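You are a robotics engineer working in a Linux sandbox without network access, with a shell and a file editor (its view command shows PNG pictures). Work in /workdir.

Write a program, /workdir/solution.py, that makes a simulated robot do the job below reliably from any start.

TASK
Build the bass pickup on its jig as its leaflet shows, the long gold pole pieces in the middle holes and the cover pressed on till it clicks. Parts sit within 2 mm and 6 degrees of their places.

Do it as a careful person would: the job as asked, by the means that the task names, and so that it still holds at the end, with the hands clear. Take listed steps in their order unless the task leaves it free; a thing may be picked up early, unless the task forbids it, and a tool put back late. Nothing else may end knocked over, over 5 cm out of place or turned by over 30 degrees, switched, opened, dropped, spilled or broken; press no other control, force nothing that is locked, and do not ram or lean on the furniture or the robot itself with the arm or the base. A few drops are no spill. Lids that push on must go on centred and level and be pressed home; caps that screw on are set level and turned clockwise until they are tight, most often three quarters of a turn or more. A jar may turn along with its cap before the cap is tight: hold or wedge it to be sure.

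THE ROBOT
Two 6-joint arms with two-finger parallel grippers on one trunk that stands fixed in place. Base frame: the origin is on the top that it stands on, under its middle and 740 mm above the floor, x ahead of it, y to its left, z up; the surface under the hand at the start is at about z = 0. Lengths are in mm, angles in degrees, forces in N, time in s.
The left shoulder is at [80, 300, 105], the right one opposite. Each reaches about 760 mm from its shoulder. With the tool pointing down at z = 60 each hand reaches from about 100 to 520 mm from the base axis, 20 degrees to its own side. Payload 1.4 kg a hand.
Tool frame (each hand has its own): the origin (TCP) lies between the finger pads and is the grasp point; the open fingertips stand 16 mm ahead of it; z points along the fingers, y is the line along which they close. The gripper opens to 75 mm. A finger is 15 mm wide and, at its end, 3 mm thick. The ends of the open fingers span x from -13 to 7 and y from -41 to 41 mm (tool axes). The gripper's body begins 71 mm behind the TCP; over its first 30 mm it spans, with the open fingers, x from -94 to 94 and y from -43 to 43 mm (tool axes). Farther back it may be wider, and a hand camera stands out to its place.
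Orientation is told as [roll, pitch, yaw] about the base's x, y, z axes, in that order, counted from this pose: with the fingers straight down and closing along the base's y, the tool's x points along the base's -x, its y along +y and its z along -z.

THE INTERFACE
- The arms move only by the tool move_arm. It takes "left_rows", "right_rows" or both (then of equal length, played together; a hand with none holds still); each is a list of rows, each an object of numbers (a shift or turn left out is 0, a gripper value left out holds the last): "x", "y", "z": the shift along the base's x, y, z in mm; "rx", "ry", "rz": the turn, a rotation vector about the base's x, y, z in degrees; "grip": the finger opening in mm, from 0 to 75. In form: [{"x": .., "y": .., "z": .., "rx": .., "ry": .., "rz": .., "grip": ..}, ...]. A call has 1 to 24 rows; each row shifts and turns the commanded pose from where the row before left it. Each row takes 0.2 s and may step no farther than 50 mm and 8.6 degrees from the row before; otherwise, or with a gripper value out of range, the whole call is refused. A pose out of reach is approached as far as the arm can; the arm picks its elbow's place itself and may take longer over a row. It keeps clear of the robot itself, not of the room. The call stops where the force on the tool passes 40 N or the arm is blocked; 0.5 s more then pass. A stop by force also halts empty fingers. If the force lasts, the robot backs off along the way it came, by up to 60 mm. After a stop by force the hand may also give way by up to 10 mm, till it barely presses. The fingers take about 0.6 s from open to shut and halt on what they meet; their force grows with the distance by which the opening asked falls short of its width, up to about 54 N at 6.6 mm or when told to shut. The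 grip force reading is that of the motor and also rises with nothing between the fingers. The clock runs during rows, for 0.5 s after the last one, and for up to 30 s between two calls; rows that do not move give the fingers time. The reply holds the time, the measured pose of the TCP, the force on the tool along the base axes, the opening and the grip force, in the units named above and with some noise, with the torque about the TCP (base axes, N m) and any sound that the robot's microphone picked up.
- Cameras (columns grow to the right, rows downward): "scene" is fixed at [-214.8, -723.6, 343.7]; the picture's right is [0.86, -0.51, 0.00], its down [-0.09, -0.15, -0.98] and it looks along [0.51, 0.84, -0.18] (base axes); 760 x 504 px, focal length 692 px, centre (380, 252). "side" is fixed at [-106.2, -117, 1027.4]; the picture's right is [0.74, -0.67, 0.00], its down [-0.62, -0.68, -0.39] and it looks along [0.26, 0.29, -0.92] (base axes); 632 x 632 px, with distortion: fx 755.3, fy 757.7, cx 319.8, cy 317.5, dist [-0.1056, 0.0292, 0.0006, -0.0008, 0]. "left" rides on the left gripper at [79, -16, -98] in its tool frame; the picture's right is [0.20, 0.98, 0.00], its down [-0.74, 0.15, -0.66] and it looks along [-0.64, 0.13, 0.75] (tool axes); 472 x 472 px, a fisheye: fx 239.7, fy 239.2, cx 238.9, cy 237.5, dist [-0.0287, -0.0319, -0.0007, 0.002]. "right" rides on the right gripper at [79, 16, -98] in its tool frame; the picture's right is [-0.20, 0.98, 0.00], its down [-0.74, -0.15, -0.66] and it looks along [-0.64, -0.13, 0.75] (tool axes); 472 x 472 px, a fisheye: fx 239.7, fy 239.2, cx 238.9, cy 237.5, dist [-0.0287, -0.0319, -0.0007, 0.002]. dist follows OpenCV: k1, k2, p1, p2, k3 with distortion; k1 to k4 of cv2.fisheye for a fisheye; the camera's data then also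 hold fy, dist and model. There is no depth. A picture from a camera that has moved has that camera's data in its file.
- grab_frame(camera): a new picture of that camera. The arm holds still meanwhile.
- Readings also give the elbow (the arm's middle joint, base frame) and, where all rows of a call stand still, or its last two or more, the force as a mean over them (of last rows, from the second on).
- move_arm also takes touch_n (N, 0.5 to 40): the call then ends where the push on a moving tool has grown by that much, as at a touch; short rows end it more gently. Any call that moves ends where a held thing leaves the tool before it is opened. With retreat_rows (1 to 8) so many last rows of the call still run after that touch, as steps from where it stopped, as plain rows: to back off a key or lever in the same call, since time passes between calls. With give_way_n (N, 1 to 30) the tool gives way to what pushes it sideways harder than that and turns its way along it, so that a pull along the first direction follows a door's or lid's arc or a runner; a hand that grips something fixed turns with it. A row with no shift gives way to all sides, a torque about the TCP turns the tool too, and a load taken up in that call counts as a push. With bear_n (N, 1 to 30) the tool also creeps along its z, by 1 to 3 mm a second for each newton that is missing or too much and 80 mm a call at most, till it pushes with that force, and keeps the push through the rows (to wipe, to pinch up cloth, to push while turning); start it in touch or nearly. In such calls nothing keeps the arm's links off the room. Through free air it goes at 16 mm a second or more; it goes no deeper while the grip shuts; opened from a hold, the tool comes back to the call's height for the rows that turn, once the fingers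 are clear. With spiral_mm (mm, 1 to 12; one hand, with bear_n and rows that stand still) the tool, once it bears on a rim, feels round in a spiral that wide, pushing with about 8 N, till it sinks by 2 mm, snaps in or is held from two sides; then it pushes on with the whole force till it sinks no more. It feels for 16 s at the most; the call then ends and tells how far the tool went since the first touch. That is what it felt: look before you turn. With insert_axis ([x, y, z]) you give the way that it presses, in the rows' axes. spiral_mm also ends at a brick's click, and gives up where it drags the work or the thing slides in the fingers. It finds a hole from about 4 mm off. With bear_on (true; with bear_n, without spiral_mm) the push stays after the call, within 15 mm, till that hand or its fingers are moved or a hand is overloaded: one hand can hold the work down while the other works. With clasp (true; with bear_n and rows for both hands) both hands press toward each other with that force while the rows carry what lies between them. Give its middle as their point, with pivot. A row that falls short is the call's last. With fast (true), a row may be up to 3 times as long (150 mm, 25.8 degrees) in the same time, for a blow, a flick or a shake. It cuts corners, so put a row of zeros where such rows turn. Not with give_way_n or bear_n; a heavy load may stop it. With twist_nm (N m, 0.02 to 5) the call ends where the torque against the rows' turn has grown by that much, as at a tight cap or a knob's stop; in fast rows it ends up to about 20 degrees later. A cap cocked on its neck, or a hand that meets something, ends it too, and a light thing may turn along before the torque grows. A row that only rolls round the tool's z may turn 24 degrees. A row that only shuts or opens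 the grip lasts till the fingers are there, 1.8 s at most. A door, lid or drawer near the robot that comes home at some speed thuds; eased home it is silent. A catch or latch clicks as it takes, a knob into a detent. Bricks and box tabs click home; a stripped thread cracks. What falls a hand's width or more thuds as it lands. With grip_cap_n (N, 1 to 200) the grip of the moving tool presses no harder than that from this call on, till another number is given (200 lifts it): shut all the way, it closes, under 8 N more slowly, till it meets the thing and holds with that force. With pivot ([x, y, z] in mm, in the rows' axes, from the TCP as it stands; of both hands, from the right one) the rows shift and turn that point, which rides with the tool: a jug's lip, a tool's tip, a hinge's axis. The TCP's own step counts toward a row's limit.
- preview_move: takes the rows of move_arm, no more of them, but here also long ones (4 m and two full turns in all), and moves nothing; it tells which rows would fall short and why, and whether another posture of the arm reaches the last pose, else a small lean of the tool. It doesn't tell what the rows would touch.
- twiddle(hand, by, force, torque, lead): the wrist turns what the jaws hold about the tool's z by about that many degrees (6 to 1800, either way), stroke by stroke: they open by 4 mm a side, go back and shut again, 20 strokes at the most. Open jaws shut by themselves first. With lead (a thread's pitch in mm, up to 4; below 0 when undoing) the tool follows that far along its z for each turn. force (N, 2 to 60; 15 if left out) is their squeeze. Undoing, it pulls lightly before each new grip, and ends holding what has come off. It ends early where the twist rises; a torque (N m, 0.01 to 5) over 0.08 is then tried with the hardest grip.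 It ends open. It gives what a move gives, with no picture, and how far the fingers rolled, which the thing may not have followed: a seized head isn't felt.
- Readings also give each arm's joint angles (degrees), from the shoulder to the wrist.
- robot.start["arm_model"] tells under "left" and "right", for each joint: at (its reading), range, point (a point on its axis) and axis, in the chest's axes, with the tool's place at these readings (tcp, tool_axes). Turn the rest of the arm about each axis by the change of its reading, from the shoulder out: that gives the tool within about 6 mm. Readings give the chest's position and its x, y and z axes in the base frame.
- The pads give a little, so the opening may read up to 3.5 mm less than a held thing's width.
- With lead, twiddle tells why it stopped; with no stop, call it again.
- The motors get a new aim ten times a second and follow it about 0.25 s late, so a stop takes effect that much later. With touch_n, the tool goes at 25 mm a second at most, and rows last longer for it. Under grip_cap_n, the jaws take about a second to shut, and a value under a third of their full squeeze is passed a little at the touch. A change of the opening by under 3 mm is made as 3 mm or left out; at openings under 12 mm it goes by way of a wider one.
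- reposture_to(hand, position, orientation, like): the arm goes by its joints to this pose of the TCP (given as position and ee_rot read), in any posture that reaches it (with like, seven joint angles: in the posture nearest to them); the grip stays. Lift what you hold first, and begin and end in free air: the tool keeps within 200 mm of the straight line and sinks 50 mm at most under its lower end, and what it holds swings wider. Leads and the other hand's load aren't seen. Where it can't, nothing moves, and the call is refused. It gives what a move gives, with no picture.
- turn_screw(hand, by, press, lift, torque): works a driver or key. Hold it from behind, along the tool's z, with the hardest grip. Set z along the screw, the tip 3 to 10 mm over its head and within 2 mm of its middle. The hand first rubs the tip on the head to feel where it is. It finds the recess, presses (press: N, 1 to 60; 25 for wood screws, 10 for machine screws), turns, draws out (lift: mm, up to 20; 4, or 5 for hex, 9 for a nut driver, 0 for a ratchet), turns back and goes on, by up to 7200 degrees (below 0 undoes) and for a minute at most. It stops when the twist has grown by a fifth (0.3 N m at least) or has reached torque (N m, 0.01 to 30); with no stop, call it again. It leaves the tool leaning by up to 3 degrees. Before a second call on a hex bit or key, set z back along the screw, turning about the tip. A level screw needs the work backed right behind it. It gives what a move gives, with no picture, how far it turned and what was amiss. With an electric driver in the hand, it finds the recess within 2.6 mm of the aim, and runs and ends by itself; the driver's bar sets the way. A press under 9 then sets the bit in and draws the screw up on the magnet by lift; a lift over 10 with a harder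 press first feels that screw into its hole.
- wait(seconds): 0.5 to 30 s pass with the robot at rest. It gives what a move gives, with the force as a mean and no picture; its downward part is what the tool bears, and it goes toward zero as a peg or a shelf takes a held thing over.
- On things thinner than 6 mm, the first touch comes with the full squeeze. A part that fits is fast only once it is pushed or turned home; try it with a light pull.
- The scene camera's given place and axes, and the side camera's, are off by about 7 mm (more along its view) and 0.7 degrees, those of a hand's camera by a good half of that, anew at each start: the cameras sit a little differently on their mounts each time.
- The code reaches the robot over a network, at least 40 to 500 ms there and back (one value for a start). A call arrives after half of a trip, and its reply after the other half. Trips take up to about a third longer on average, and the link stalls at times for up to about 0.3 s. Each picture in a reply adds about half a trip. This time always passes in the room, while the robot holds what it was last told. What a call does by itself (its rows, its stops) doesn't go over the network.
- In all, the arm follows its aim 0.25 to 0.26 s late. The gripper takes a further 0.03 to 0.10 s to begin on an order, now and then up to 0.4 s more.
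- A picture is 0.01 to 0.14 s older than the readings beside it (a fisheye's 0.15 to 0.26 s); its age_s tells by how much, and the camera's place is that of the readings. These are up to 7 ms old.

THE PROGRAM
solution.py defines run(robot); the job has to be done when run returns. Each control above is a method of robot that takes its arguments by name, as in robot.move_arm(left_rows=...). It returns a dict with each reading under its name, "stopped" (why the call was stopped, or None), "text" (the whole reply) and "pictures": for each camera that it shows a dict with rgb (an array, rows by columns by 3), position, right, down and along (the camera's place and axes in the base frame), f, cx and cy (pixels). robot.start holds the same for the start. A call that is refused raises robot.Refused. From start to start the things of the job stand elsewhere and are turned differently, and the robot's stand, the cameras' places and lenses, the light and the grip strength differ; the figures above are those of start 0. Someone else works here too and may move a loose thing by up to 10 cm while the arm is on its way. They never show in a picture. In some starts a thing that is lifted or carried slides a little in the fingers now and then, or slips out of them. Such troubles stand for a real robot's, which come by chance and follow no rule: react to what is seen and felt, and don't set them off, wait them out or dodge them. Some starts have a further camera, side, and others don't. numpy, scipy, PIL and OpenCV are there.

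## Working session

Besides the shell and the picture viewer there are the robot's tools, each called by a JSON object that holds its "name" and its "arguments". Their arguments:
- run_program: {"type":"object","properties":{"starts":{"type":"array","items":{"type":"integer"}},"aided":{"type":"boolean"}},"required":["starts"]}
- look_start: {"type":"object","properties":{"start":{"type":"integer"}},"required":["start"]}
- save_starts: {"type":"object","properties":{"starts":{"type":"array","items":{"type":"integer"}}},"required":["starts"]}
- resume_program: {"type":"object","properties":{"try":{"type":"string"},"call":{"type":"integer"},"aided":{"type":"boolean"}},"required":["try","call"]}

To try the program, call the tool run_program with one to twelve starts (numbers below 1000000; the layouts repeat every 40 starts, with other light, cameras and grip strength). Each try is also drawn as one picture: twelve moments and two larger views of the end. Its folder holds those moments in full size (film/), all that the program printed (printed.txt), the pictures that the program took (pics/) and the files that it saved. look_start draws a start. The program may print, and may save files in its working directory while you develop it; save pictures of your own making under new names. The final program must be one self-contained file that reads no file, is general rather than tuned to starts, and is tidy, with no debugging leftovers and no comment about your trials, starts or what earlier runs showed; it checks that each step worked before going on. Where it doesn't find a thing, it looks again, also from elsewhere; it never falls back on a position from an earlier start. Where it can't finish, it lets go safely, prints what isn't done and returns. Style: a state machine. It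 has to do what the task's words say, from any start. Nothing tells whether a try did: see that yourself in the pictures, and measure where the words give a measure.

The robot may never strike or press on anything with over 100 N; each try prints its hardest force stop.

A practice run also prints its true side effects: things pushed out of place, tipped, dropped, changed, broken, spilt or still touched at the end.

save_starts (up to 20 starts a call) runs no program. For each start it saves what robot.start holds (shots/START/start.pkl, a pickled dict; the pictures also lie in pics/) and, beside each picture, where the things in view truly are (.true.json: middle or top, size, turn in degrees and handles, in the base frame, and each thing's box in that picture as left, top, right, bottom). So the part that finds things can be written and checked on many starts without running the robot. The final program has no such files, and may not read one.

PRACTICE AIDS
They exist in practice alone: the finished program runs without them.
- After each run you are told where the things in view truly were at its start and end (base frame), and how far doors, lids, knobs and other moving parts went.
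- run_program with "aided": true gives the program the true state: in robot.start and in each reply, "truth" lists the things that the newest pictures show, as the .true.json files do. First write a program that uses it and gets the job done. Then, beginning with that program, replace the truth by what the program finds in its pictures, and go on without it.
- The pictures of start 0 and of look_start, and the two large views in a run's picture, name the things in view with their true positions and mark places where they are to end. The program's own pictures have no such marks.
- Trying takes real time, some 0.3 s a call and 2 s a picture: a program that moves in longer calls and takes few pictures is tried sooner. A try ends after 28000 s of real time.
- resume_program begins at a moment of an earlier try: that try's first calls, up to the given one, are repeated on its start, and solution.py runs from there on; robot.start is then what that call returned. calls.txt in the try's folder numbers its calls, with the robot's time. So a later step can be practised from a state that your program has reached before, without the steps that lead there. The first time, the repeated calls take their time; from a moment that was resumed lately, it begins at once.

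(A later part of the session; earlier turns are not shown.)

```bash
cd /workdir && cat src/e_arm.py src/f_sight.py
```

```text
# ------------------------------------------------------------------------------------ arm


class Blocked(Exception):
    """A move ended early."""


class Arm:
    """The left arm, driven by its joints.

    Each joint trails its command by its friction. Fine moves therefore always arrive from the
    side on which a descent runs, and add the lag that the last such arrival showed.
    """

    WAY = np.array([1, 1, 1, -1, 1, 1.0])
    FRICTION = np.array([0.4, 1.0, 1.1, 1.3, 1.15, 0.8])
    RUN_UP = np.array([0.9, 0.6, 0.6, 0.9, 0.8, 0.8])

    def __init__(self, robot):
        self.robot, self.sounds = robot, []
        self.read(robot.start)
        self.command, self.lag = self.joints, self.WAY * self.FRICTION

    def read(self, reply):
        turned = Rotation.from_euler('xyz', reply['left_ee_rot'], degrees=True).as_matrix()
        self.joints = inverse(frame(reply['left_position'], turned) @ TOOL_DOWN)
        self.opening, self.reply = max(0.0, reply['left_grip_width']), reply

    def send(self, rows, **options):
        self.read(self.robot.move_arm(left_rows=rows, **options))
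        if self.reply['stopped']:
            self.command = self.joints
            raise Blocked(self.reply['stopped'])

    def follow(self, legs, rest=1, grip=None):
        """Runs the command through legs, each a set of joint angles and the longest step toward it."""
        rows, start = [], self.command
        for goal, step in legs:
            goal = np.clip(goal, LOWEST + 0.3, HIGHEST - 0.3)
            marks = [forward(start + t * (goal - start)) for t in np.linspace(0, 1, 6)]
            sizes = np.array([np.abs(norm(untwist(inv(a) @ b).reshape(2, 3), axis=1)) for a, b in zip(marks, marks[1:])])
            count = max(1, int(np.ceil(5 * (sizes / (step, 7.5)).max())))
            poses = [forward(start + t * (goal - start)) for t in np.linspace(0, 1, count + 1)]
            for a, b in zip(poses, poses[1:]):
                change = np.r_[(b - a)[:3, 3], untwist(b @ inv(a))[3:]]
                rows.append(dict(zip(('x', 'y', 'z', 'rx', 'ry', 'rz'), change.tolist())))
            start = goal
        rows += [{'x': 0} for _ in range(rest)]
        if grip is not None:
            rows[0]['grip'] = float(grip)
        for first in range(0, len(rows), 24):
            self.send(rows[first:first + 24])
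        self.command = start

    def grip(self, opening):
        self.send([{'grip': float(opening)}, {'x': 0}])

    def arrive(self, joints, via=(), grip=None):
        """Comes to rest at these joint angles, from a little above, ready to descend."""
        goal = joints + self.lag
        back = goal - self.WAY * (2 * self.FRICTION + self.RUN_UP)
        self.follow([*via, (back, 25), (goal - self.WAY * 0.5, 12), (goal, 2)], rest=2, grip=grip)
        self.lag = self.command - self.joints

    def descend(self, joints, step=3.0):
        """Goes on from an arrival, without turning any joint back."""
        self.follow([(joints + self.lag, step)], rest=2)

    def ascend(self, change, step=6.0):
        """Rises by a change of the joints, first taking up the slack of those that lift."""
        lifting = np.array([0, 1, 1, 1, 0, 0], bool)
        start = np.where(lifting, self.joints + self.lag - 2 * self.WAY * self.FRICTION, self.command)
        self.follow([(start, 15), (start + change, step)])

    def route(self, goal):
        """Legs to other joint angles: nearly straight, but around the arm's own base."""
        def polar(q):
            reach = UPPER_ARM * np.sin(np.radians(q[1])) + apply(turn('y', q[1] + q[2]), FOREARM)[0]
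            height = UPPER_ARM * np.cos(np.radians(q[1])) + apply(turn('y', q[1] + q[2]), FOREARM)[2]
            return np.array([q[0], reach, height, q[1] + q[2] + q[3], q[4], q[5]])

        first, last, legs = polar(self.joints), polar(goal), []
        sweep = np.radians(min(abs(last[0] - first[0]), 170))
        for t in np.linspace(0, 1, 3 + int(sweep * 5))[1:-1]:
            base, reach, height, pitch, roll, spin = first + t * (last - first)
            chord = np.sin(sweep + 1e-6) / (np.sin((1 - t) * (sweep + 1e-6)) / first[1] + np.sin(t * (sweep + 1e-6)) / last[1])
            shoulder, elbow = bend(max(chord, min(reach, 165)), height)
            legs.append((np.array([base, shoulder, elbow, min(pitch - shoulder - elbow, 86), roll, spin]), 40))
        return legs


# ----------------------------------------------------------------------------- perception


class Sight:
    """Takes pictures, remembers where things were seen, and learns the arm's errors from them.

    A Kalman filter holds the offsets of the six joints and the jig's place (x, y, yaw). It is
    fed by things that lie flat on the table and by the jig, which is screwed down.
    """

    def __init__(self, robot, arm):
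        self.robot, self.arm = robot, arm
        self.mount, self.table_tone, self.seen = CAMERA_MOUNT, None, {}
        self.state = np.zeros(9)
        self.doubt = np.diag(np.square([0.01, 0.7, 0.7, 3, 3, 3, 300, 300, 90]))

    def hand_at(self, joints):
        return forward(joints + self.state[:6])

    def joints_for(self, hand):
        return inverse(hand) - self.state[:6]

    @property
    def hand(self):
        return self.hand_at(self.arm.joints)

    def where(self, name):
        if name == 'jig':
            return shift(*self.state[6:8]) @ turn('z', self.state[8])
        joints, from_hand = self.seen[name]
        pose = self.hand_at(joints) @ from_hand
        return pose if name == 'baseplate' else shift(z=-pose[2, 3]) @ levelled(pose)

    def remember(self, name, view, pose):
        self.seen[name] = view.joints, inv(view.hand) @ pose

    def look(self):
        picture = self.robot.grab_frame(camera='left')['pictures']['left']
        axes = np.array([picture['right'], picture['down'], picture['along']]).T
        joints = inverse(frame(picture['position'], Rotation.from_matrix(axes).as_matrix()) @ inv(CAMERA_MOUNT))
        view = View(picture, joints, self.hand_at(joints), self.mount, self.arm.opening, self.table_tone)
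        self.table_tone = view.table_tone
        return view

    def calibrate_mount(self):
        """Finds where the camera truly sits on the hand, from the outline of the open fingers."""
        view = self.look()
        view.fingers = Shape()
        found = fit(view, OPEN_FINGERS, view.hand, (4, 3.5, 5, 0.3, 0.3, 0.3))
        if found.support > 0.75:
            self.mount = inv(found.pose) @ view.camera
        return found.support > 0.75

    def anchor(self, name, view, found):
        """Learns from a thing that stands on the table; gives its pose in the corrected view."""
        from_hand, is_jig = inv(view.hand) @ found.pose, name == 'jig'
        if is_jig and 'jig' not in self.seen:
            far_side = turn('z', -90)
            self.state[6:] = *found.pose[:2, 3], yaw_of(nearest_half_turn(found.pose, far_side))
        rows = [0, 1, 2, 3, 4, 5] if is_jig else [2, 3, 4]

        def mismatch(state):
            pose = forward(view.joints + state[:6]) @ from_hand
            ideal = shift(*state[6:8]) @ turn('z', state[8]) if is_jig else shift(z=-pose[2, 3]) @ levelled(pose)
            return untwist(inv(nearest_half_turn(ideal, pose)) @ pose)[rows]

        self.doubt += np.diag(np.square([0.02, 0.08, 0.08, 0.15, 0.1, 0.1, 0, 0, 0]))
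        noise = (4 * found.doubt + np.diag(np.square([1.5, 1.5, 0.7, 0.3, 0.3, 0.4])))[np.ix_(rows, rows)]
        error = mismatch(self.state)
        rates = np.array([mismatch(self.state + step) - error for step in 0.01 * np.eye(9)]).T / 0.01
        surprise = inv(rates @ self.doubt @ rates.T + noise)
        if error @ surprise @ error < 40:
            gain = self.doubt @ rates.T @ surprise
            self.state -= gain @ error
            self.doubt -= gain @ rates @ self.doubt
        view.hand = self.hand_at(view.joints)
        self.seen[name] = view.joints, from_hand
        return view.hand @ from_hand

    def detect(self, view, name, blockers=()):
        """Searches a whole picture for a thing; the best sighting that could be it, or None."""
        lean = 1.5 + np.sqrt(self.doubt[3, 3] + self.doubt[4, 4])
        shape, sightings = KINDS[name].shape, []
        for guess in candidates(view, name):
            depth = norm(guess[:3, 3] - view.eye) ** 2 / view.eye[2] * np.radians(lean) / 2
            if name == 'baseplate':
                starts = [guess @ shift(z=11.5) @ turn(axis, angle)
                          for axis, angle in (('x', 0), ('x', 20), ('x', -20), ('y', 14), ('y', -14))]
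                sightings += [fit(view, shape, start, (5, 4, 2, 7, 6, 5), blockers, depth + 15) for start in starts]
            else:
                sightings.append(fit(view, shape, guess, (5, 5, 2, lean, lean, 5), blockers, depth))
        return max((s for s in sightings if self.plausible(view, name, s, lean)), key=lambda s: s.quality, default=None)

    @staticmethod
    def plausible(view, name, found, lean):
        distance, height = norm(found.pose[:3, 3] - view.eye), found.pose[2, 3]
        if name == 'baseplate':
            height -= np.clip(height, 0, 35)
        return (found.quality > 0.62 and found.colour > 0.55 and distance < 420
                and abs(height) < 4 + 1.5 * distance * np.radians(lean)
                and tilt_of(found.pose) < 3 * lean + (32 if name == 'baseplate' else 4))

    def scan(self, view, names):
        """Looks for things in a picture and notes those it shows; gives their names."""
        shown = []
        for name in names:
            found = self.detect(view, name)
            if found:
                shown.append(name)
                if name == 'baseplate' or (found.quality < 0.75 and name != 'jig'):
                    self.remember(name, view, found.pose)
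                else:
                    self.anchor(name, view, found)
        return shown
```

```bash
cd /workdir && cat src/g_plan.py src/h_job.py
```

```text
# ------------------------------------------------------------------------------- planning

Part = namedtuple('Part', 'shape width tips top')
PARTS = {
    'baseplate': Part(KINDS['baseplate'].shape, 54, -0.3, PLATE_THICKNESS),
    'cream coil': Part(KINDS['cream coil'].shape, 23, 8.5, COIL_HEIGHT),
    'black coil': Part(KINDS['black coil'].shape, 23, 9.5, COIL_HEIGHT),
    'silver pole': Part(pole_shape('silver'), 9.5, 12.5, POLE_LENGTH['silver']),
    'gold pole': Part(pole_shape('gold'), 9.5, 14.5, POLE_LENGTH['gold']),
    'cover': Part(COVER, 52, 9, COVER_HEIGHT),
}

# A part's seat on an earlier step's part (or the jig); the heights above the seat at which
# it first meets something and at which it is let go.
Step = namedtuple('Step', 'part base seat meets release')
STEPS = ([Step('baseplate', None, shift(z=JIG_HEIGHT), 8, 0),
          Step('cream coil', 0, shift(0, ROW, PLATE_THICKNESS), 12, 0),
          Step('black coil', 0, shift(0, -ROW, PLATE_THICKNESS), 12, 7)]
         + [Step('silver pole', coil, shift(x), 16, 5) for coil in (1, 2) for x in (HOLES[0], HOLES[3])]
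         + [Step('gold pole', coil, shift(x), 16, 5) for coil in (1, 2) for x in (HOLES[1], HOLES[2])]
         + [Step('cover', 0, shift(z=PLATE_THICKNESS), 17, 0)])

MAST = prism([(45, -35), (45, 35), (20, 60), (-200, 60), (-200, -60), (20, -60)], 0, 500)
PEDESTAL = prism(rounded(90, 90, 45) + ARM_BASE[:2], 0, 150)
TIP_MIDDLE = np.array([2, 0, FINGER_TIP])
FINGER_SKIN = np.array([(x, y, z) for z, back, thick in ((16, -4, 3), (5, -15, 5), (-10, -30, 8), (-30, -50, 17),
                                                         (-50, -70, 26), (-71, -94, 26))
                        for x, y in ((7.5, 0), (7.5, thick), (back / 2, thick * 0.7), (back, 0), (back, 4))])
BODY_SKIN = np.array(grid((-94, -40, 15), (-50, 50)) + grid((60, 100), (-40, 10)))
BODY_SKIN = np.array([(x, y, z) for x, y in BODY_SKIN for z in (-75, -120)], float)


def hold(x, z, yaw, lean):
    """The hand in a part's frame: fingertips at (x, 0, z), leaning `lean` away from the camera's side."""
    return (shift(x, 0, z + 5.75 * abs(np.sin(np.radians(lean)))) @ turn('z', yaw) @ TOOL_DOWN
            @ turn('y', -lean) @ shift(*-TIP_MIDDLE))


def leaflet_behind(x):
    """The room that the leaflet, which leans back, could take behind something that reaches to x."""
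    return hull([(max(x + 15, 380) + back + 0.57 * z, y, z) for back in (0, 300) for y in (-100, 800) for z in (0, 270)])


def clearance(hand, opening, near, far):
    """The least room between the hand and solids: `near` ones are seen, `far` ones only roughly known."""
    skin = apply(hand, np.vstack(both_fingers(FINGER_SKIN, opening) + [BODY_SKIN]))
    return min(-depth_in(skin, near).max() if near else 99, -depth_in(skin, far).max() - 8)


def within_reach(hand, joints_for):
    """Joint angles for a pose, with the tool leaning outward as much as the reach demands."""
    heading = np.degrees(np.arctan2(*(hand[:2, 3] - ARM_BASE[:2])[::-1]))
    pivot = shift(*hand[:3, 3]) @ turn('z', heading)
    options = [joints_for(pivot @ turn('y', -lean) @ inv(pivot) @ hand) for lean in range(0, 60, 3)]
    return next((q for q in options if joint_room(q) > 3), max(options, key=joint_room))


def viewpoint(target, spin, height):
    """A hand pose over a point, from which the camera has the point in the middle of its view."""
    heading = np.degrees(np.arctan2(*(target[:2] - ARM_BASE[:2])[::-1]))
    return shift(*target[:2]) @ turn('z', heading + spin) @ hold(0, height, 0, 5)


# -------------------------------------------------------------------------------- the job

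SURVEY = [np.array([-heading, *posture, 90, 0], float) for heading, posture in (
    (-20, (-15, 105, 80)), (-60, (5, 90, 80)), (25, (5, 90, 80)), (-80, (-20, 110, 80)), (65, (-15, 105, 80)),
    (120, (-20, 110, 80)), (-20, (25, 62, 85)), (-150, (-20, 110, 80)))]
TRAVEL_HEIGHT = 80.0


class Job:
    """The state machine. Each state is a method that gives the next state."""

    def __init__(self, robot):
        self.arm = Arm(robot)
        self.sight = Sight(robot, self.arm)
        self.built = []
        self.tries = 0

    def run(self):
        state = self.calibrate
        while state:
            state = state()

    # ------------------------------------------------------------------ what the job knows

    @property
    def step(self):
        return STEPS[len(self.built)]

    @property
    def part(self):
        return PARTS[self.step.part]

    @property
    def is_pole(self):
        return self.step.part.endswith('pole')

    @property
    def source(self):
        return 'rack' if self.is_pole else self.step.part

    @property
    def loose(self):
        names = {'rack' if step.part.endswith('pole') else step.part for step in STEPS[len(self.built):]}
        return [name for name in KINDS if name in names]

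    @property
    def seat(self):
        """This step's seat in the jig's frame."""
        return self.step.seat if self.step.base is None else self.built[self.step.base] @ self.step.seat

    def assembly(self, without=None):
        return JIG + total(PARTS[step.part].shape.at(pose)
                           for index, (step, pose) in enumerate(zip(STEPS, self.built)) if index != without)

    def find_jig(self, view, blockers=()):
        """The jig's pose in a picture, and with it the present place of the part that takes the next one."""
        found = fit(view, self.assembly(), self.sight.where('jig'), (4, 4, 3, 1, 1, 1.5), blockers)
        if found.support < 0.55:
            return None
        before = view.hand
        jig = self.sight.anchor('jig', view, found)
        if self.step.base is not None:
            blockers = Shape(solids=blockers).at(view.hand @ inv(before)).solids
            base = self.step.base
            others = self.assembly(without=base).at(jig).solids[2 + 2 * (base > 0):]
            found = fit(view, PARTS[STEPS[base].part].shape, jig @ self.built[base],
                        (0.4, 0.4, 0.02, 0.02, 0.02, 0.4), blockers + others)
            if found.support > 0.6 and found.seen > 0.45:
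                self.built[base] = inv(jig) @ found.pose
        return jig

    # ------------------------------------------------------------------------------- moves

    def rise(self, height):
        """Lifts the fingertips straight up to a height, if they are lower."""
        hand = self.sight.hand
        missing = height - apply(hand, TIP_MIDDLE)[2]
        if missing > 2:
            self.arm.ascend(within_reach(shift(z=missing) @ hand, self.sight.joints_for) - self.arm.joints, 15)

    def travel(self, joints, grip=None):
        self.rise(TRAVEL_HEIGHT)
        hand = self.sight.hand_at(joints)
        missing = TRAVEL_HEIGHT - apply(hand, TIP_MIDDLE)[2]
        above = within_reach(shift(z=missing) @ hand, self.sight.joints_for) if missing > 0 else joints
        self.arm.arrive(joints, self.arm.route(above) + [(above, 40)], grip)

    def obstacles(self):
        near = self.assembly().at(self.sight.where('jig')).solids
        for name in self.loose:
            if name != self.source and name in self.sight.seen:
                shape = rack_shape(['gold'] * 8) if name == 'rack' else KINDS[name].shape
                near = near + shape.at(self.sight.where(name)).solids
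        return near

    def plan_grasp(self, pose):
        """The best way to hold the part that lies at `pose`, judged at both ends of the carry."""
        part, near = self.part, self.obstacles()
        outline = apply(self.sight.where(self.source), np.c_[rounded(*KINDS[self.source].size, 0), np.zeros(16)])
        far = [MAST, PEDESTAL, leaflet_behind(outline[:, 0].max())]
        seat = self.sight.where('jig') @ self.seat
        yaws = range(0, 360, 15) if self.is_pole else (0, 180)
        offsets = (0,) if self.is_pole else (0, -6, 6) if self.step.part == 'baseplate' else (0, -10, 10, -20, 20)
        opening = part.width + 13

        def cost(hand, rise, near):
            q = self.sight.joints_for(hand)
            room = min(joint_room(q), joint_room(self.sight.joints_for(shift(z=rise) @ hand)))
            gap = clearance(hand, opening, near, far)
            return 30 * max(0, 4 - room) + 0.1 * max(0, 12 - room) + 3 * max(0, 3 - gap) + 0.1 * max(0, 12 - gap) + abs(q[5] - 0) / 100

        best = None
        for offset, lean in itertools.product(offsets, range(-20, 36, 5)):
            grasps = [hold(offset, part.tips, yaw, lean) for yaw in yaws]
            seats = [seat @ turn('z', yaw) for yaw in (range(0, 360, 90) if self.is_pole else (0, 180))]
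            for grasp in grasps:
                placing = grasps[0] if self.is_pole else grasp
                picking = cost(pose @ grasp, part.top - part.tips + 10, near) + abs(offset) / 8 + abs(lean) / 10
                if best is None or picking < best[0]:
                    price, target = min(((cost(s @ placing, self.step.meets + 12, []), i) for i, s in enumerate(seats)))
                    if best is None or picking + price < best[0]:
                        best = picking + price, grasp, seats[target] @ placing @ inv(grasp)
        self.grasp, self.seat_turn = best[1], inv(seat) @ best[2]
        self.opening = opening
        return best[0]

    # ------------------------------------------------------------------------------ states

    def calibrate(self):
        self.arm.grip(75)
        self.sight.calibrate_mount()
        return self.study_jig

    def survey(self, name):
        for posture in [None] + SURVEY:
            if posture is not None:
                self.travel(posture, 75)
            if name in self.sight.scan(self.sight.look(), ['jig'] * (not self.built) + self.loose):
                return True
        return False

    def study_jig(self):
        if not self.survey('jig'):
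            return None
        for spin in (-60, 0, 60):
            self.travel(within_reach(viewpoint(self.sight.where('jig')[:3, 3], spin, 95), self.sight.joints_for))
            self.sight.scan(self.sight.look(), ['jig'] + self.loose)
        return self.search

    def search(self):
        if self.source in self.sight.seen or self.survey(self.source):
            return self.inspect
        return None

    def inspect(self):
        """Looks at the part from close above, where it was last seen, and plans the grasp."""
        pose = self.sight.where(self.source)
        self.travel(within_reach(viewpoint(pose[:3, 3], 0, 90), self.sight.joints_for), 75)
        view = self.sight.look()
        if self.source not in self.sight.scan(view, self.loose):
            del self.sight.seen[self.source]
            return self.search
        self.pick_offset = np.eye(4)
        if self.is_pole:
            self.metals = rack_metals(view, self.sight.where('rack'))
            slots = [i for i, metal in enumerate(self.metals) if metal and self.step.part.startswith(metal)]
            self.slot = slots[0]
            self.pick_offset = shift(*RACK_SLOTS[self.slot], RACK_FLOOR)
        self.plan_grasp(self.sight.where(self.source) @ self.pick_offset)
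        return self.approach

    def sight_source(self, view, spread):
        shape = rack_shape(self.metals) if self.is_pole else self.part.shape
        joints, from_hand = self.sight.seen[self.source]
        found = fit(view, shape, self.sight.hand_at(joints) @ from_hand, spread)
        if found.quality < 0.55:
            return None
        if self.source == 'baseplate':
            self.sight.remember(self.source, view, found.pose)
            return found.pose @ self.pick_offset
        return self.sight.anchor(self.source, view, found) @ self.pick_offset

    def approach(self):
        """Steers the open fingers to just above their grasp."""
        hover = shift(z=self.part.top - self.part.tips + 7)
        pose = self.sight.where(self.source) @ self.pick_offset
        self.travel(within_reach(shift(z=20) @ pose @ hover @ self.grasp, self.sight.joints_for), self.opening)
        for _ in range(6):
            view = self.sight.look()
            pose = self.sight_source(view, (4, 4, 3, 1.5, 1.5, 2))
            if pose is None:
                return self.inspect
            goal = pose @ hover @ self.grasp
            error = untwist(inv(view.hand) @ goal)
            if (np.abs(error) < (1.5, 1.2, 3, 1.5, 2, 1.5)).all():
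                self.goal = pose @ self.grasp
                return self.take
            self.arm.arrive(self.sight.joints_for(goal))
        return self.inspect

    def take(self):
        press = 3 if self.step.part == 'baseplate' else 0
        self.arm.descend(self.sight.joints_for(shift(z=-press) @ self.goal))
        self.sight.look()
        self.arm.grip(0)
        view = self.sight.look()
        self.held = inv(self.grasp)
        if self.is_pole:
            pose = self.sight_source(view, (1.5, 1.5, 1.5, 0.5, 0.5, 1))
            if pose is not None:
                self.held = inv(view.hand) @ pose
        self.arm.ascend(within_reach(shift(z=15) @ self.sight.hand, self.sight.joints_for) - self.arm.joints, 4)
        self.rise(TRAVEL_HEIGHT)
        if self.sight_held(self.sight.look(), 3) is None:
            self.arm.grip(75)
            return self.inspect
        return self.align

    def sight_held(self, view, slack=1.0):
        """The pose of the part in the fingers, or None if it isn't there."""
        if abs(self.arm.opening - self.part.width + 1.5) > 5:
            return None
        if self.is_pole:
            return view.hand @ self.held
        found = fit(view, self.part.shape, view.hand @ self.held, slack * np.array([1, 0.6, 1, 1, 1.5, 0.7]))
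        if found.quality < 0.55:
            return None
        self.held = inv(view.hand) @ found.pose
        return found.pose

    def sight_both(self):
        """A picture of the held part over its seat: the view, and the seat's pose in it."""
        view = self.sight.look()
        pose = self.sight_held(view)
        if pose is None:
            return view, None
        jig = self.find_jig(view, self.part.shape.at(pose).solids)
        return view, None if jig is None else jig @ self.seat @ self.seat_turn

    def align(self):
        """Steers the held part to just above its seat."""
        hover = shift(z=self.step.meets + 3.5)
        seat = self.sight.where('jig') @ self.seat @ self.seat_turn
        self.travel(within_reach(shift(z=8) @ seat @ hover @ inv(self.held), self.sight.joints_for))
        for _ in range(8):
            view, seat = self.sight_both()
            if seat is None:
                return None
            error = untwist(inv(seat @ hover) @ view.hand @ self.held)
            if (np.abs(error) < (0.45, 0.45, 2, 1, 1, 3 if self.is_pole else 0.5)).all():
                break
            self.arm.arrive(self.sight.joints_for(seat @ hover @ inv(self.held)))
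        self.goal = view.hand
        self.down = -seat[:3, 2] * (self.step.meets + 3.5 + error[2] - self.step.release + (2 if self.step.release == 0 else 0))
        return self.insert

    def insert(self):
        self.arm.descend(self.sight.joints_for(shift(*self.down) @ self.goal), 2.5)
        view, seat = self.sight_both()
        if seat is None:
            return None
        error = untwist(inv(seat) @ view.hand @ self.held)
        if error[2] > self.step.meets - 3:
            self.tries += 1
            if self.tries > 3:
                return None
            return self.align
        return self.release

    def release(self):
        self.tries = 0
        self.arm.grip(self.part.width + 9)
        self.rise(TRAVEL_HEIGHT - 5)
        self.arm.grip(75)
        view = self.sight.look()
        guess = self.sight.where('jig') @ self.seat
        jig = self.find_jig(view, self.part.shape.at(guess).solids)
        found = fit(view, self.part.shape, jig @ self.seat, (0.7, 0.7, 2, 1.5, 1.5, 1), self.assembly().at(jig).solids[4:])
        error = untwist(inv(jig @ self.seat) @ found.pose)
        self.built.append(self.seat @ (np.eye(4) if self.is_pole else twist(error * (1, 1, 0, 0, 0, 1))))
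        return self.search if len(self.built) < len(STEPS) else None


def rack_metals(view, pose):
    """What stands in each slot of the rack: 'gold', 'silver' or None."""
    return ['gold' if abs(x) > 40 else 'silver' for x, y in RACK_SLOTS]


def run(robot):
    Job(robot).run()
```

```bash
cd /workdir && cat dev/debug.py dev/lib.py v.py build.py dev/h1.py
```

```text
# ---- development hooks
import pickle, sys, time, traceback
np.set_printoptions(precision=2, suppress=True, linewidth=200, floatmode='fixed', sign=' ')
LOG, CALLS, OUT = [], [0], open('log.txt', 'w')
def dbg(*a): print(*a, file=OUT); OUT.flush()
def _show(T): return np.r_[T[:3, 3], Rotation.from_matrix(T[:3, :3]).as_euler('xyz', degrees=True)]
class Spy:
    def __init__(s, r): s.r = r; s.start = r.start; s.Refused = r.Refused; s.t = 0
    def __getattr__(s, n):
        def call(**k):
            o = getattr(s.r, n)(**k); CALLS[0] += 1; s.t = o.get('time_s', s.t)
            if n not in ('grab_frame', 'preview_move'):
                extra = [l for l in o['text'].split('\n') if not l.startswith(('left_', 'right_', 'chest', 'time_s', 'left joints', 'right joints'))]
                dbg('   #%d t%.0f %s n%d %s' % (CALLS[0], s.t, n[:4], len(k.get('left_rows', ())), {a: b for a, b in k.items() if 'rows' not in a or a == 'retreat_rows'} or ''), o['left_position'], 'F', o['left_force'], 'g', o['left_grip_width'], o['left_gripper_force'], o['stopped'] or '', ' | '.join(extra)[:300])
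                if 'truth' in o: LOG.append(('truth', CALLS[0], o['truth']))
            elif n == 'preview_move': dbg('   #%d preview' % CALLS[0], o['text'][:300])
            elif 'truth' in o: LOG.append(('truth', CALLS[0], o['truth']))
            return o
        return call
_look = Sight.look
def look(self):
    v = _look(self); v.number = CALLS[0]
    LOG.append(('view', v.number, v.joints, v.hand, v.mount, self.arm.opening, v.table_tone)); return v
Sight.look = look
_fit, DEPTH = fit, [0]
def fit(view, shape, guess, spread, blockers=(), depth=0.0):
    r = _fit(view, shape, guess, spread, blockers, depth); who = sys._getframe(1).f_code.co_name
    if who != 'detect':
        LOG.append(('fit', view.number, who, view.hand, view.mount, shape.__dict__, guess, spread, list(blockers), depth, tuple(r)))
        dbg('     fit@%d %s d' % (view.number, who), untwist(inv(guess) @ r.pose), 'sup %.2f col %.2f seen %.2f' % tuple(r[1:4]))
    return r
_detect = Sight.detect
def detect(self, view, name, *a, **k):
    r = _detect(self, view, name, *a, **k)
    if r: dbg('     detect@%d %s' % (view.number, name), _show(r.pose), 'sup %.2f col %.2f seen %.2f d%d' % (*r[1:4], norm(r.pose[:3, 3] - view.eye)))
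    return r
Sight.detect = detect
_arrive = Arm.arrive
def arrive(self, joints, *a, **k):
    try: _arrive(self, joints, *a, **k)
    finally: dbg('     arrive q', joints.round(), 'miss', self.joints - joints, 'lag', self.lag)
Arm.arrive = arrive
def _tracer(frame_, event, arg):
    if frame_.f_code.co_filename != run.__code__.co_filename or not frame_.f_code.co_qualname.startswith('Job.') or '<' in frame_.f_code.co_qualname: return None
    last = {}
    def local(f, ev, a):
        for k in ('error', 'best', 'level', 'verdict'):
            v = f.f_locals.get(k)
            if v is not None and last.get(k) is not v and (k != 'best' or ev == 'return'):
                last[k] = v; dbg('    >%s %s' % (f.f_code.co_name, k), v if k != 'best' else (round(float(v[0]), 1), _show(v[1])))
        return local
    return local
def _state(name):
    f = getattr(Job, name)
    def g(self):
        dbg('STATE', name, len(self.built), 'off', self.sight.state[:6]); return f(self)
    g.__name__ = name; setattr(Job, name, g)
import inspect as _inspect
_src = _inspect.getsource(Job) if False else None
for _n in STATE_NAMES: _state(_n)
def run(robot):
    spy = Spy(robot); job = Job(spy); t0 = time.time()
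    if 'hook' in globals(): hook(job, spy)
    sys.settrace(_tracer)
    try: job.run()
    except Exception: dbg(traceback.format_exc()); print(traceback.format_exc()[-400:])
    finally:
        sys.settrace(None); pickle.dump(LOG, open('log.pkl', 'wb')); print('built', len(job.built), 'calls', CALLS[0], 'sim %.0f real %.0f' % (spy.t, time.time() - t0))
import glob,pickle,json,time,sys,os
for _f in sorted(glob.glob('/workdir/src/[a-y]_*.py')): exec(compile(open(_f).read(),_f,'exec'))
np.set_printoptions(precision=2,suppress=True,linewidth=190,floatmode='fixed',sign=' ')
def campose(p): return frame(p['position'],Rotation.from_matrix(np.array([p['right'],p['down'],p['along']]).T).as_matrix())
M0=frame((79.4,-16.4,-97.7),Rotation.from_euler('xyz',[-41.05,0,78.3],degrees=True).as_matrix())
def show(T): return np.r_[T[:3,3],Rotation.from_matrix(T[:3,:3]).as_euler('xyz',degrees=True)]
def tile(ims,out='/workdir/pics/a.png',cols=3):
    h=max(i.shape[0] for i in ims); w=max(i.shape[1] for i in ims); M=np.zeros((h*((len(ims)+cols-1)//cols),w*min(cols,len(ims)),3),np.uint8)
    for k,i in enumerate(ims): M[h*(k//cols):,w*(k%cols):][:i.shape[0],:i.shape[1]]=i
    cv2.imwrite(out,M[...,::-1])
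def draw(v,items,sc=3,box=None,pad=14,gamma=1,text=None):
    P=[]
    for it in items:
        shape,pose=it[:2]; e=visible_parts(v,shape,pose,it[2] if len(it)>2 else ())[0]
        if len(e)==0: continue
        px,n=image_edges(v,pose,e); off,ok=v.nearest_edges(px,n,1.5); P.append((px,ok&(abs(off)<.7)))
    if box is None:
        A=np.vstack([p for p,o in P]); box=np.r_[np.maximum(A.min(0)-pad,0),np.minimum(A.max(0)+pad,472)].astype(int)
    im=(255*(v.image[box[1]:box[3],box[0]:box[2]]/255)**gamma).astype(np.uint8)
    im=cv2.resize(im,None,fx=sc,fy=sc,interpolation=cv2.INTER_CUBIC)
    for px,ok in P:
        for p,o in zip((px-box[:2]+.5)*sc-.5,ok): cv2.circle(im,(int(round(p[0])),int(round(p[1]))),1,(0,255,255) if o else (255,0,255),-1)
    if text: cv2.putText(im,text,(3,14),0,.5,(255,255,0),1)
    return im
def truth(s):
    th={}
    for f in glob.glob(f'/workdir/shots/{s%40}/pics/*.true.json'):
        for t in json.load(open(f))['things']: th[t['name'] if 'pole' not in t['name'] else (t['name'],tuple(t['centre']))]=t
    return th
def loadrun(run):
    d=glob.glob(f'/workdir/runs/*{run}')[-1] if not run.startswith('/') else run
    return d,pickle.load(open(d+'/log.pkl','rb'))
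def getview(d,L,n):
    V=[e for e in L if e[0]=='view']; k=[e[1] for e in V].index(n); e=V[k]; F=sorted(glob.glob(f'{d}/pics/*_left.png'),key=lambda f:int(f.split('/')[-1].split('_')[0])); f=F[len(F)-len(V)+k][:-4]
    p=json.load(open(f+'.json')); p['rgb']=cv2.imread(f+'.png')[...,::-1].copy()
    v=View(p,e[2],e[3],e[4],e[5],e[6]); v.number=n; return v
def mkshape(dd): s=Shape(); s.__dict__.update(dd); return s
def fitsof(L,n): return [e for e in L if e[0]=='fit' and e[1]==n]

if os.path.exists('/workdir/pics/a.png'): os.remove('/workdir/pics/a.png')
# usage: v.py run n n n ... [s=scale] [raw] [box=a,b,c,d] [c=cols] [g=gamma]; run:n also allowed
exec(open('/workdir/dev/lib.py').read())
o=dict(a.split('=') for a in sys.argv[2:] if '=' in a); ims=[]; C={}
for a in sys.argv[2:]:
    if '=' in a or a=='raw': continue
    run,n=a.split(':') if ':' in a else (sys.argv[1],a); n=int(n)
    if run not in C: C[run]=loadrun(run)
    d,L=C[run]; v=getview(d,L,n); items=[]
    for e in fitsof(L,n):
        X=v.hand@inv(e[3]); items.append((mkshape(e[5]),X@e[10][0],Shape(solids=e[8]).at(X).solids))
    box=np.array([int(x) for x in o.get('box','70,30,400,330').split(',')])
    ims.append(draw(v,[] if 'raw' in sys.argv else items,float(o.get('s',1.75)),box,gamma=float(o.get('g',.8)),text=f'{run}:{n}'))
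tile(ims,cols=int(o.get('c',3)))
import glob,sys,re
src=''.join(open(f).read() for f in sorted(glob.glob('/workdir/src/*.py')))
if 'final' not in sys.argv:
    body=src[src.index('-- states\n'):]; body=body[:re.search(r'\n\S',body).start()]
    names=re.findall(r'\n    def (\w+)\(self\):',body)
    src+=f'\nSTATE_NAMES={names}\n'+open('/workdir/dev/debug.py').read()
    for a in sys.argv[1:]: src+='\n'+open(a).read()
compile(src,'solution.py','exec'); open('/workdir/solution.py','w').write(src); print(len(src.split('\n')),'lines')
def hook(job,spy):
    global STEPS
    STEPS=STEPS[:3]
```

```bash
cd /workdir && ls runs/008_start1 runs/008_start1/film && cut -c1-220 runs/008_start1/log.txt | tail -70
```

```text
runs/008_start1:
calls.txt
film
film.png
log.pkl
log.txt
pics
printed.txt
solution.py

runs/008_start1/film:
00_0s.png
01_6s.png
02_21s.png
03_27s.png
04_39s.png
05_44s.png
06_58s.png
07_64s.png
08_78s.png
09_84s.png
10_95s.png
11_95s.png
STATE approach 0 off [ 0.01  0.00 -0.85 -1.68  0.69 -1.64]
   #14 t39 move n14  [213.1, 315.0, 56.1] F [0.3, 2.0, 3.0] g 67.0 0.1  left joints allow a turn about the tool's z of: [100.0, -140.0]
     arrive q [ 13.00  -7.00 131.00  65.00 104.00 -12.00] miss [-0.05  0.21 -0.23 -0.05 -0.37 -0.63] lag [ 0.52  0.89  0.55 -1.00  1.07  0.83]
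     fit@15 sight_source d [-1.40  0.23  0.03 -0.84  0.78 -0.06] sup 0.86 col 0.98 seen 1.00
    >approach error [-2.79 -5.76 18.66 -1.18 -0.56 -0.66]
   #16 t42 move n7  [212.2, 314.4, 37.2] F [0.7, 2.2, 3.7] g 67.0 0.0  left joints allow a turn about the tool's z of: [100.0, 0.0]
     arrive q [ 14.00  -5.00 135.00  60.00 105.00 -11.00] miss [-0.08 -0.38 -0.05  0.16 -0.25 -0.05] lag [ 0.60  1.27  0.61 -1.16  1.32  0.88]
     fit@17 sight_source d [-0.53  0.36  0.20 -0.00 -0.51  0.00] sup 0.83 col 0.89 seen 1.00
    >approach error [-0.18 -1.03  0.56 -0.25  0.80  0.15]
STATE take 0 off [ 0.01  0.00 -0.85 -1.68  0.69 -1.64]
   #18 t44 move n7  [214.7, 315.4, 26.2] F [-0.4, 0.3, 6.6] g 67.0 0.0  left joints allow a turn about the tool's z of: [100.0, 0.0]
   #20 t46 move n2  [214.4, 315.4, 25.7] F [-0.8, 0.6, 5.9] g 52.9 58.9  left joints allow a turn about the tool's z of: [110.0, 0.0]
   #22 t48 move n7  [216.2, 315.0, 41.4] F [1.2, -0.1, -4.8] g 52.9 58.6  left joints allow a turn about the tool's z of: [100.0, -140.0]
   #23 t50 move n6  [218.8, 314.8, 94.1] F [0.9, 1.4, -4.9] g 52.9 59.1  left joints allow a turn about the tool's z of: [110.0, -140.0]
     fit@24 sight_held d [ 0.30  0.18  1.57  0.88  0.13  0.08] sup 0.87 col 0.72 seen 0.89
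STATE align 0 off [ 0.01  0.00 -0.85 -1.68  0.69 -1.64]
   #25 t55 move n18  [263.0, 111.1, 56.9] F [-0.8, 0.5, 1.5] g 52.9 59.1  left joints allow a turn about the tool's z of: [80.0, -160.0]
     arrive q [ 53.00  23.00  97.00  74.00  99.00 -34.00] miss [ 0.08 -0.17  0.52 -0.60 -0.29 -0.00] lag [ 0.52  1.44  0.09 -0.55  1.61  0.89]
STATE sight_both 0 off [ 0.01  0.00 -0.85 -1.68  0.69 -1.64]
     fit@26 sight_held d [-0.06  0.02  0.02 -0.35  0.14 -0.07] sup 0.81 col 0.68 seen 0.89
     fit@26 find_jig d [ 0.48 -2.32  2.18 -0.00 -0.24 -0.38] sup 0.95 col 1.00 seen 0.48
    >align error [-0.94 -1.61  3.76 -0.31  0.27  0.30]
   #27 t58 move n8  [262.0, 111.9, 53.8] F [1.3, 0.6, 1.7] g 52.9 58.9  left joints allow a turn about the tool's z of: [80.0, -160.0]
     arrive q [ 53.00  23.00  98.00  73.00  99.00 -34.00] miss [-0.15 -0.29  0.10 -0.06 -0.10  0.07] lag [ 0.67  1.73 -0.01 -0.49  1.71  0.82]
STATE sight_both 0 off [ 0.00  0.29 -0.95 -1.82  0.65 -1.95]
     fit@28 sight_held d [ 0.02  0.02 -0.04 -0.30  0.07 -0.06] sup 0.77 col 0.70 seen 0.89
     fit@28 find_jig d [ 0.36 -1.40  0.69 -0.11 -0.28 -0.18] sup 0.94 col 1.00 seen 0.50
    >align error [ 0.02 -0.38  0.35 -0.46  0.26  0.10]
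STATE insert 0 off [-0.00  0.37 -0.96 -1.84  0.70 -1.98]
   #29 t61 move n8  [261.7, 111.9, 45.9] F [1.7, -1.8, 7.6] g 52.9 58.7  left joints allow a turn about the tool's z of: [80.0, -160.0]
STATE sight_both 0 off [-0.00  0.37 -0.96 -1.84  0.70 -1.98]
     fit@30 sight_held d [ 0.00  0.01 -0.16 -0.19  0.14  0.03] sup 0.73 col 0.69 seen 0.89
     fit@30 find_jig d [ 1.37 -0.73  0.09  0.00 -0.40 -0.13] sup 0.92 col 1.00 seen 0.55
    >insert error [ 1.06  0.26  4.41 -0.78 -0.18  0.08]
STATE release 0 off [-0.01  0.39 -0.93 -1.76  0.75 -1.96]
   #31 t62 move n2  [261.9, 112.9, 41.2] F [-0.1, -0.2, 2.8] g 62.9 0.1  left joints allow a turn about the tool's z of: [80.0, -160.0]
   #32 t64 move n7  [264.2, 110.5, 91.2] F [1.7, 0.0, -3.5] g 62.9 0.1  left joints allow a turn about the tool's z of: [80.0, -160.0]
   #33 t66 move n2  [263.8, 110.2, 91.5] F [2.1, -1.4, -3.4] g 75.1 0.1  left joints allow a turn about the tool's z of: [80.0, -160.0]
     fit@34 find_jig d [-1.27 -1.09  0.01 -0.06 -0.34 -0.18] sup 0.95 col 1.00 seen 0.73
     fit@34 release d [-0.91 -0.02  5.61  0.44 -0.10  0.08] sup 0.86 col 0.97 seen 1.00
    >release error [-0.91 -0.02  5.61  0.44 -0.10  0.08]
STATE search 1 off [-0.01  0.41 -0.96 -1.81  0.79 -1.93]
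STATE inspect 1 off [-0.01  0.41 -0.96 -1.81  0.79 -1.93]
   #35 t68 move n3  [265.0, 108.4, 99.7] F [-0.3, 3.2, -3.1] g 75.1 0.0  left joints allow a turn about the tool's z of: [80.0, -160.0]
   #36 t73 move n23  [386.0, 244.3, 107.6] F [0.0, 1.1, 3.0] g 75.1 0.0  left joints allow a turn about the tool's z of: [120.0, -120.0]
     arrive q [  9.00  21.00  84.00  73.00  89.00   2.00] miss [ 0.21 -0.08 -0.22  0.52  0.58  0.09] lag [ 0.46  1.81  0.21 -1.01  1.13  0.73]
     detect@37 cream coil [392.81 245.74  -1.10   0.03  -0.36 100.93] sup 1.00 col 1.00 seen 1.00 d214
     detect@37 black coil [398.77 542.23   5.40  -0.90   0.55  90.49] sup 0.73 col 0.89 seen 0.84 d364
    >plan_grasp best (1.5, array([ -2.00,   0.00,  24.50, 180.00,   0.00,  -0.00]))
STATE approach 1 off [-0.01  0.37 -0.98 -1.81  0.77 -1.94]
   #38 t78 move n18  [380.4, 246.2, 56.9] F [-1.2, 1.7, 2.4] g 35.9 0.0  left joints allow a turn about the tool's z of: [50.0, -190.0]
     arrive q [ 16.00  19.00  97.00  66.00  89.00 -61.00] miss [-0.35  0.47 -0.45  0.30 -0.07 -0.10] lag [ 0.80  1.33  0.66 -1.32  1.20  0.83]
     fit@39 sight_source d [-0.93 -0.79  0.58 -0.58 -0.23 -0.05] sup 0.99 col 0.59 seen 1.00
    >approach error [-2.51 -0.94 19.16 -0.84  0.44  0.29]
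   #40 t81 move n8  [379.3, 242.8, 37.2] F [0.1, 1.2, 2.5] g 35.9 0.1  left joints allow a turn about the tool's z of: [50.0, -190.0]
     arrive q [ 17.00  21.00 101.00  61.00  90.00 -60.00] miss [-0.01 -0.17  0.21 -0.10 -0.36 -0.30] lag [ 0.81  1.50  0.45 -1.21  1.56  1.13]
     fit@41 sight_source d [-0.30 -0.59 -0.23 -0.96  0.16 -0.03] sup 0.96 col 0.44 seen 1.00
    >approach error [ 0.49  0.35 -0.08 -0.98  0.24 -0.25]
STATE take 1 off [-0.01  0.32 -1.02 -1.71  0.66 -1.96]
   #42 t84 move n7  [380.0, 242.3, 20.8] F [1.0, 0.6, 2.6] g 35.9 0.1  left joints allow a turn about the tool's z of: [50.0, -190.0]
   #44 t85 move n2  [379.7, 242.2, 20.8] F [-3.5, 1.9, 3.6] g 22.1 59.3  left joints allow a turn about the tool's z of: [50.0, -190.0]
   #46 t88 move n7  [380.7, 241.4, 32.1] F [1.4, 0.0, -4.9] g 22.1 58.9  left joints allow a turn about the tool's z of: [50.0, -190.0]
   #47 t90 move n7  [383.5, 240.7, 90.1] F [0.8, -0.1, -4.4] g 22.1 59.6  left joints allow a turn about the tool's z of: [50.0, -190.0]
     fit@48 sight_held d [ 0.55 -0.30  1.75 -0.89  0.61 -0.10] sup 0.92 col 0.39 seen 0.79
STATE align 1 off [-0.01  0.32 -1.02 -1.71  0.66 -1.96]
   #49 t91 move n3  [385.7, 240.1, 94.0] F [-2.2, 1.3, -3.8] g 22.1 58.7  left joints allow a turn about the tool's z of: [50.0, -190.0]
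   #50 t95 move n15  [272.5, 113.9, 68.2] F [0.2, 2.0, 1.8] g 22.1 58.9  left joints allow a turn about the tool's z of: [70.0, -170.0]
     arrive q [ 46.00  13.00 102.00  68.00  89.00 -42.00] miss [ 0.30  0.67  0.24 -0.60  0.07  0.42] lag [ 0.52  0.83  0.22 -0.61  1.49  0.71]
STATE sight_both 1 off [-0.01  0.32 -1.02 -1.71  0.66 -1.96]
     fit@51 sight_held d [ 0.23  0.03  0.26 -0.05 -0.16  0.03] sup 0.90 col 0.01 seen 0.79
```

View /workdir/start0/pics/000_side.png

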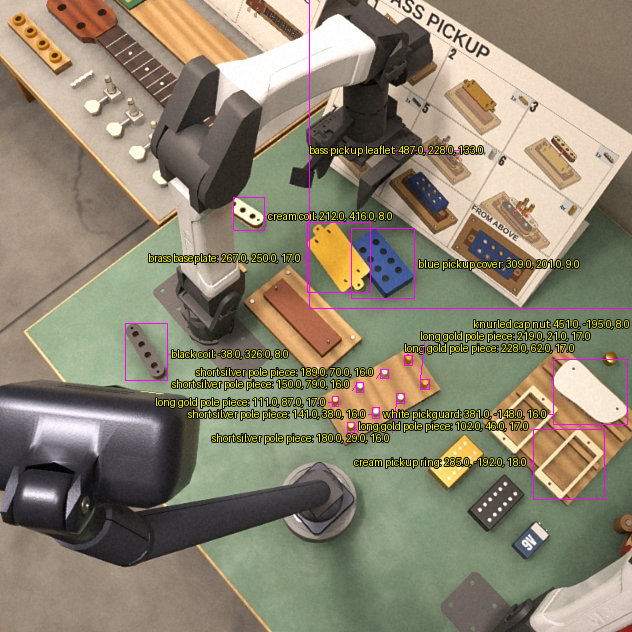

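```bash
cd /workdir && python v.py 008_start1 17 26 28 30 34 51 s=1.75 && cat lst.py && python -c "
import json,glob
for f in glob.glob('shots/1/pics/*left.true.json')+glob.glob('shots/1/pics/*side.true.json'):
    d=json.load(open(f)); print(f, [k for k in d if k!='things'])
    for t in d['things']: print(t)
" | cut -c1-260 | head -50
```

```text
import json,glob,pickle,os
for s in range(40):
    th={}
    for f in glob.glob(f'shots/{s}/pics/*.true.json'):
        for t in json.load(open(f))['things']:
            th[(t['name'],tuple(t['centre']))]=t
    st=pickle.load(open(f'shots/{s}/start.pkl','rb'))
    print('== start',s,list(st['pictures']),st['left_position'],st['right_position'])
    for k,t in sorted(th.items()):
        if 'pole' in k[0]: continue
        print('   ',t['name'],t['centre'],t['size'],t['yaw'],t['tilt'],t['foot_top_z'], {a:b for a,b in t.items() if a not in('name','centre','size','yaw','tilt','foot_top_z','box')} or '')
    print('    poles',[(k[0][:1],int(k[1][0]),int(k[1][1]),int(k[1][2])) for k in sorted(th) if 'pole' in k[0]], [t['yaw'] for k,t in th.items() if 'pole' in k[0]][:1])
shots/1/pics/000_left.true.json ['time_s']
{'name': 'brass baseplate', 'centre': [212.0, 317.0, 17.0], 'size': [124.0, 54.0, 14.0], 'yaw': 150.0, 'tilt': 13, 'foot_top_z': [-1.0, 35.0], 'box': [250, -10, 365, 43]}
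{'name': 'black coil', 'centre': [109.0, 20.0, 8.0], 'size': [92.0, 23.0, 16.0], 'yaw': 84.0, 'tilt': 0, 'foot_top_z': [0.0, 16.0]}
{'name': 'cream coil', 'centre': [381.0, 241.0, 8.0], 'size': [92.0, 23.0, 16.0], 'yaw': -79.0, 'tilt': 0, 'foot_top_z': [0.0, 16.0], 'box': [135, 110, 240, 146]}
{'name': 'short silver pole piece', 'centre': [339.0, -75.0, 16.0], 'size': [10.0, 10.0, 20.0], 'yaw': -73.0, 'tilt': 0, 'foot_top_z': [6.0, 26.0]}
{'name': 'long gold pole piece', 'centre': [403.0, -11.0, 17.0], 'size': [10.0, 10.0, 22.0], 'yaw': -73.0, 'tilt': 0, 'foot_top_z': [6.0, 28.0], 'box': [9, 146, 21, 162]}
{'name': 'long gold pole piece', 'centre': [288.0, -47.0, 17.0], 'size': [10.0, 10.0, 22.0], 'yaw': -73.0, 'tilt': 0, 'foot_top_z': [6.0, 28.0]}
{'name': 'short silver pole piece', 'centre': [377.0, -63.0, 16.0], 'size': [10.0, 10.0, 20.0], 'yaw': -73.0, 'tilt': 0, 'foot_top_z': [6.0, 26.0]}
{'name': 'short silver pole piece', 'centre': [365.0, -23.0, 16.0], 'size': [10.0, 10.0, 20.0], 'yaw': -73.0, 'tilt': 0, 'foot_top_z': [6.0, 26.0], 'box': [6, 123, 16, 138]}
{'name': 'long gold pole piece', 'centre': [301.0, -87.0, 17.0], 'size': [10.0, 10.0, 22.0], 'yaw': -73.0, 'tilt': 0, 'foot_top_z': [6.0, 28.0]}
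{'name': 'long gold pole piece', 'centre': [415.0, -51.0, 17.0], 'size': [10.0, 10.0, 22.0], 'yaw': -73.0, 'tilt': 0, 'foot_top_z': [6.0, 28.0], 'box': [0, 156, 11, 171]}
{'name': 'short silver pole piece', 'centre': [326.0, -35.0, 16.0], 'size': [10.0, 10.0, 20.0], 'yaw': -73.0, 'tilt': 0, 'foot_top_z': [6.0, 26.0]}
{'name': 'blue pickup cover', 'centre': [380.0, 114.0, 9.0], 'size': [98.0, 52.0, 19.0], 'yaw': -124.0, 'tilt': 0, 'foot_top_z': [0.0, 19.0], 'box': [26, 58, 139, 185]}
{'name': 'cream pickup ring', 'centre': [385.0, -292.0, 18.0], 'size': [48.0, 92.0, 7.0], 'yaw': -90.0, 'tilt': 0, 'foot_top_z': [14.0, 21.0]}
{'name': 'ribbed parts board', 'centre': [430.0, -250.0, 7.0], 'size': [160.0, 170.0, 14.0], 'yaw': -90.0, 'tilt': 0, 'foot_top_z': [0.0, 14.0], 'box': [-8, 184, 1, 208]}
{'name': 'cream pickup ring', 'centre': [385.0, -208.0, 18.0], 'size': [48.0, 92.0, 7.0], 'yaw': -90.0, 'tilt': 0, 'foot_top_z': [14.0, 21.0]}
{'name': 'white pickguard', 'centre': [481.0, -248.0, 16.0], 'size': [108.0, 55.0, 3.0], 'yaw': -90.0, 'tilt': 0, 'foot_top_z': [14.0, 17.0]}
shots/1/pics/000_side.true.json ['time_s']
{'name': 'brass baseplate', 'centre': [212.0, 317.0, 17.0], 'size': [124.0, 54.0, 14.0], 'yaw': 150.0, 'tilt': 13, 'foot_top_z': [-1.0, 35.0], 'box': [338, 235, 397, 286]}
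{'name': 'black coil', 'centre': [109.0, 20.0, 8.0], 'size': [92.0, 23.0, 16.0], 'yaw': 84.0, 'tilt': 0, 'foot_top_z': [0.0, 16.0], 'box': [185, 340, 233, 392]}
{'name': 'cream coil', 'centre': [381.0, 241.0, 8.0], 'size': [92.0, 23.0, 16.0], 'yaw': -79.0, 'tilt': 0, 'foot_top_z': [0.0, 16.0], 'box': [430, 307, 456, 361]}
{'name': 'short silver pole piece', 'centre': [339.0, -75.0, 16.0], 'size': [10.0, 10.0, 20.0], 'yaw': -73.0, 'tilt': 0, 'foot_top_z': [6.0, 26.0], 'box': [310, 483, 318, 495]}
{'name': 'long gold pole piece', 'centre': [403.0, -11.0, 17.0], 'size': [10.0, 10.0, 22.0], 'yaw': -73.0, 'tilt': 0, 'foot_top_z': [6.0, 28.0], 'box': [378, 465, 386, 477]}
{'name': 'long gold pole piece', 'centre': [288.0, -47.0, 17.0], 'size': [10.0, 10.0, 22.0], 'yaw': -73.0, 'tilt': 0, 'foot_top_z': [6.0, 28.0], 'box': [287, 447, 294, 460]}
{'name': 'short silver pole piece', 'centre': [377.0, -63.0, 16.0], 'size': [10.0, 10.0, 20.0], 'yaw': -73.0, 'tilt': 0, 'foot_top_z': [6.0, 26.0], 'box': [341, 490, 349, 502]}
{'name': 'short silver pole piece', 'centre': [365.0, -23.0, 16.0], 'size': [10.0, 10.0, 20.0], 'yaw': -73.0, 'tilt': 0, 'foot_top_z': [6.0, 26.0], 'box': [348, 460, 355, 472]}
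{'name': 'long gold pole piece', 'centre': [301.0, -87.0, 17.0], 'size': [10.0, 10.0, 22.0], 'yaw': -73.0, 'tilt': 0, 'foot_top_z': [6.0, 28.0], 'box': [279, 477, 288, 489]}
{'name': 'long gold pole piece', 'centre': [415.0, -51.0, 17.0], 'size': [10.0, 10.0, 22.0], 'yaw': -73.0, 'tilt': 0, 'foot_top_z': [6.0, 28.0], 'box': [373, 495, 381, 507]}
{'name': 'short silver pole piece', 'centre': [326.0, -35.0, 16.0], 'size': [10.0, 10.0, 20.0], 'yaw': -73.0, 'tilt': 0, 'foot_top_z': [6.0, 26.0], 'box': [317, 454, 325, 466]}
{'name': 'blue pickup cover', 'centre': [380.0, 114.0, 9.0], 'size': [98.0, 52.0, 19.0], 'yaw': -124.0, 'tilt': 0, 'foot_top_z': [0.0, 19.0], 'box': [367, 366, 446, 427]}
{'name': 'cream pickup ring', 'centre': [385.0, -292.0, 18.0], 'size': [48.0, 92.0, 7.0], 'yaw': -90.0, 'tilt': 0, 'foot_top_z': [14.0, 21.0]}
{'name': 'ribbed parts board', 'centre': [430.0, -250.0, 7.0], 'size': [160.0, 170.0, 14.0], 'yaw': -90.0, 'tilt': 0, 'foot_top_z': [0.0, 14.0], 'box': [311, 579, 407, 647]}
{'name': 'cream pickup ring', 'centre': [385.0, -208.0, 18.0], 'size': [48.0, 92.0, 7.0], 'yaw': -90.0, 'tilt': 0, 'foot_top_z': [14.0, 21.0], 'box': [311, 586, 322, 594]}
{'name': 'white pickguard', 'centre': [481.0, -248.0, 16.0], 'size': [108.0, 55.0, 3.0], 'yaw': -90.0, 'tilt': 0, 'foot_top_z': [14.0, 17.0], 'box': [365, 630, 389, 647]}
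```

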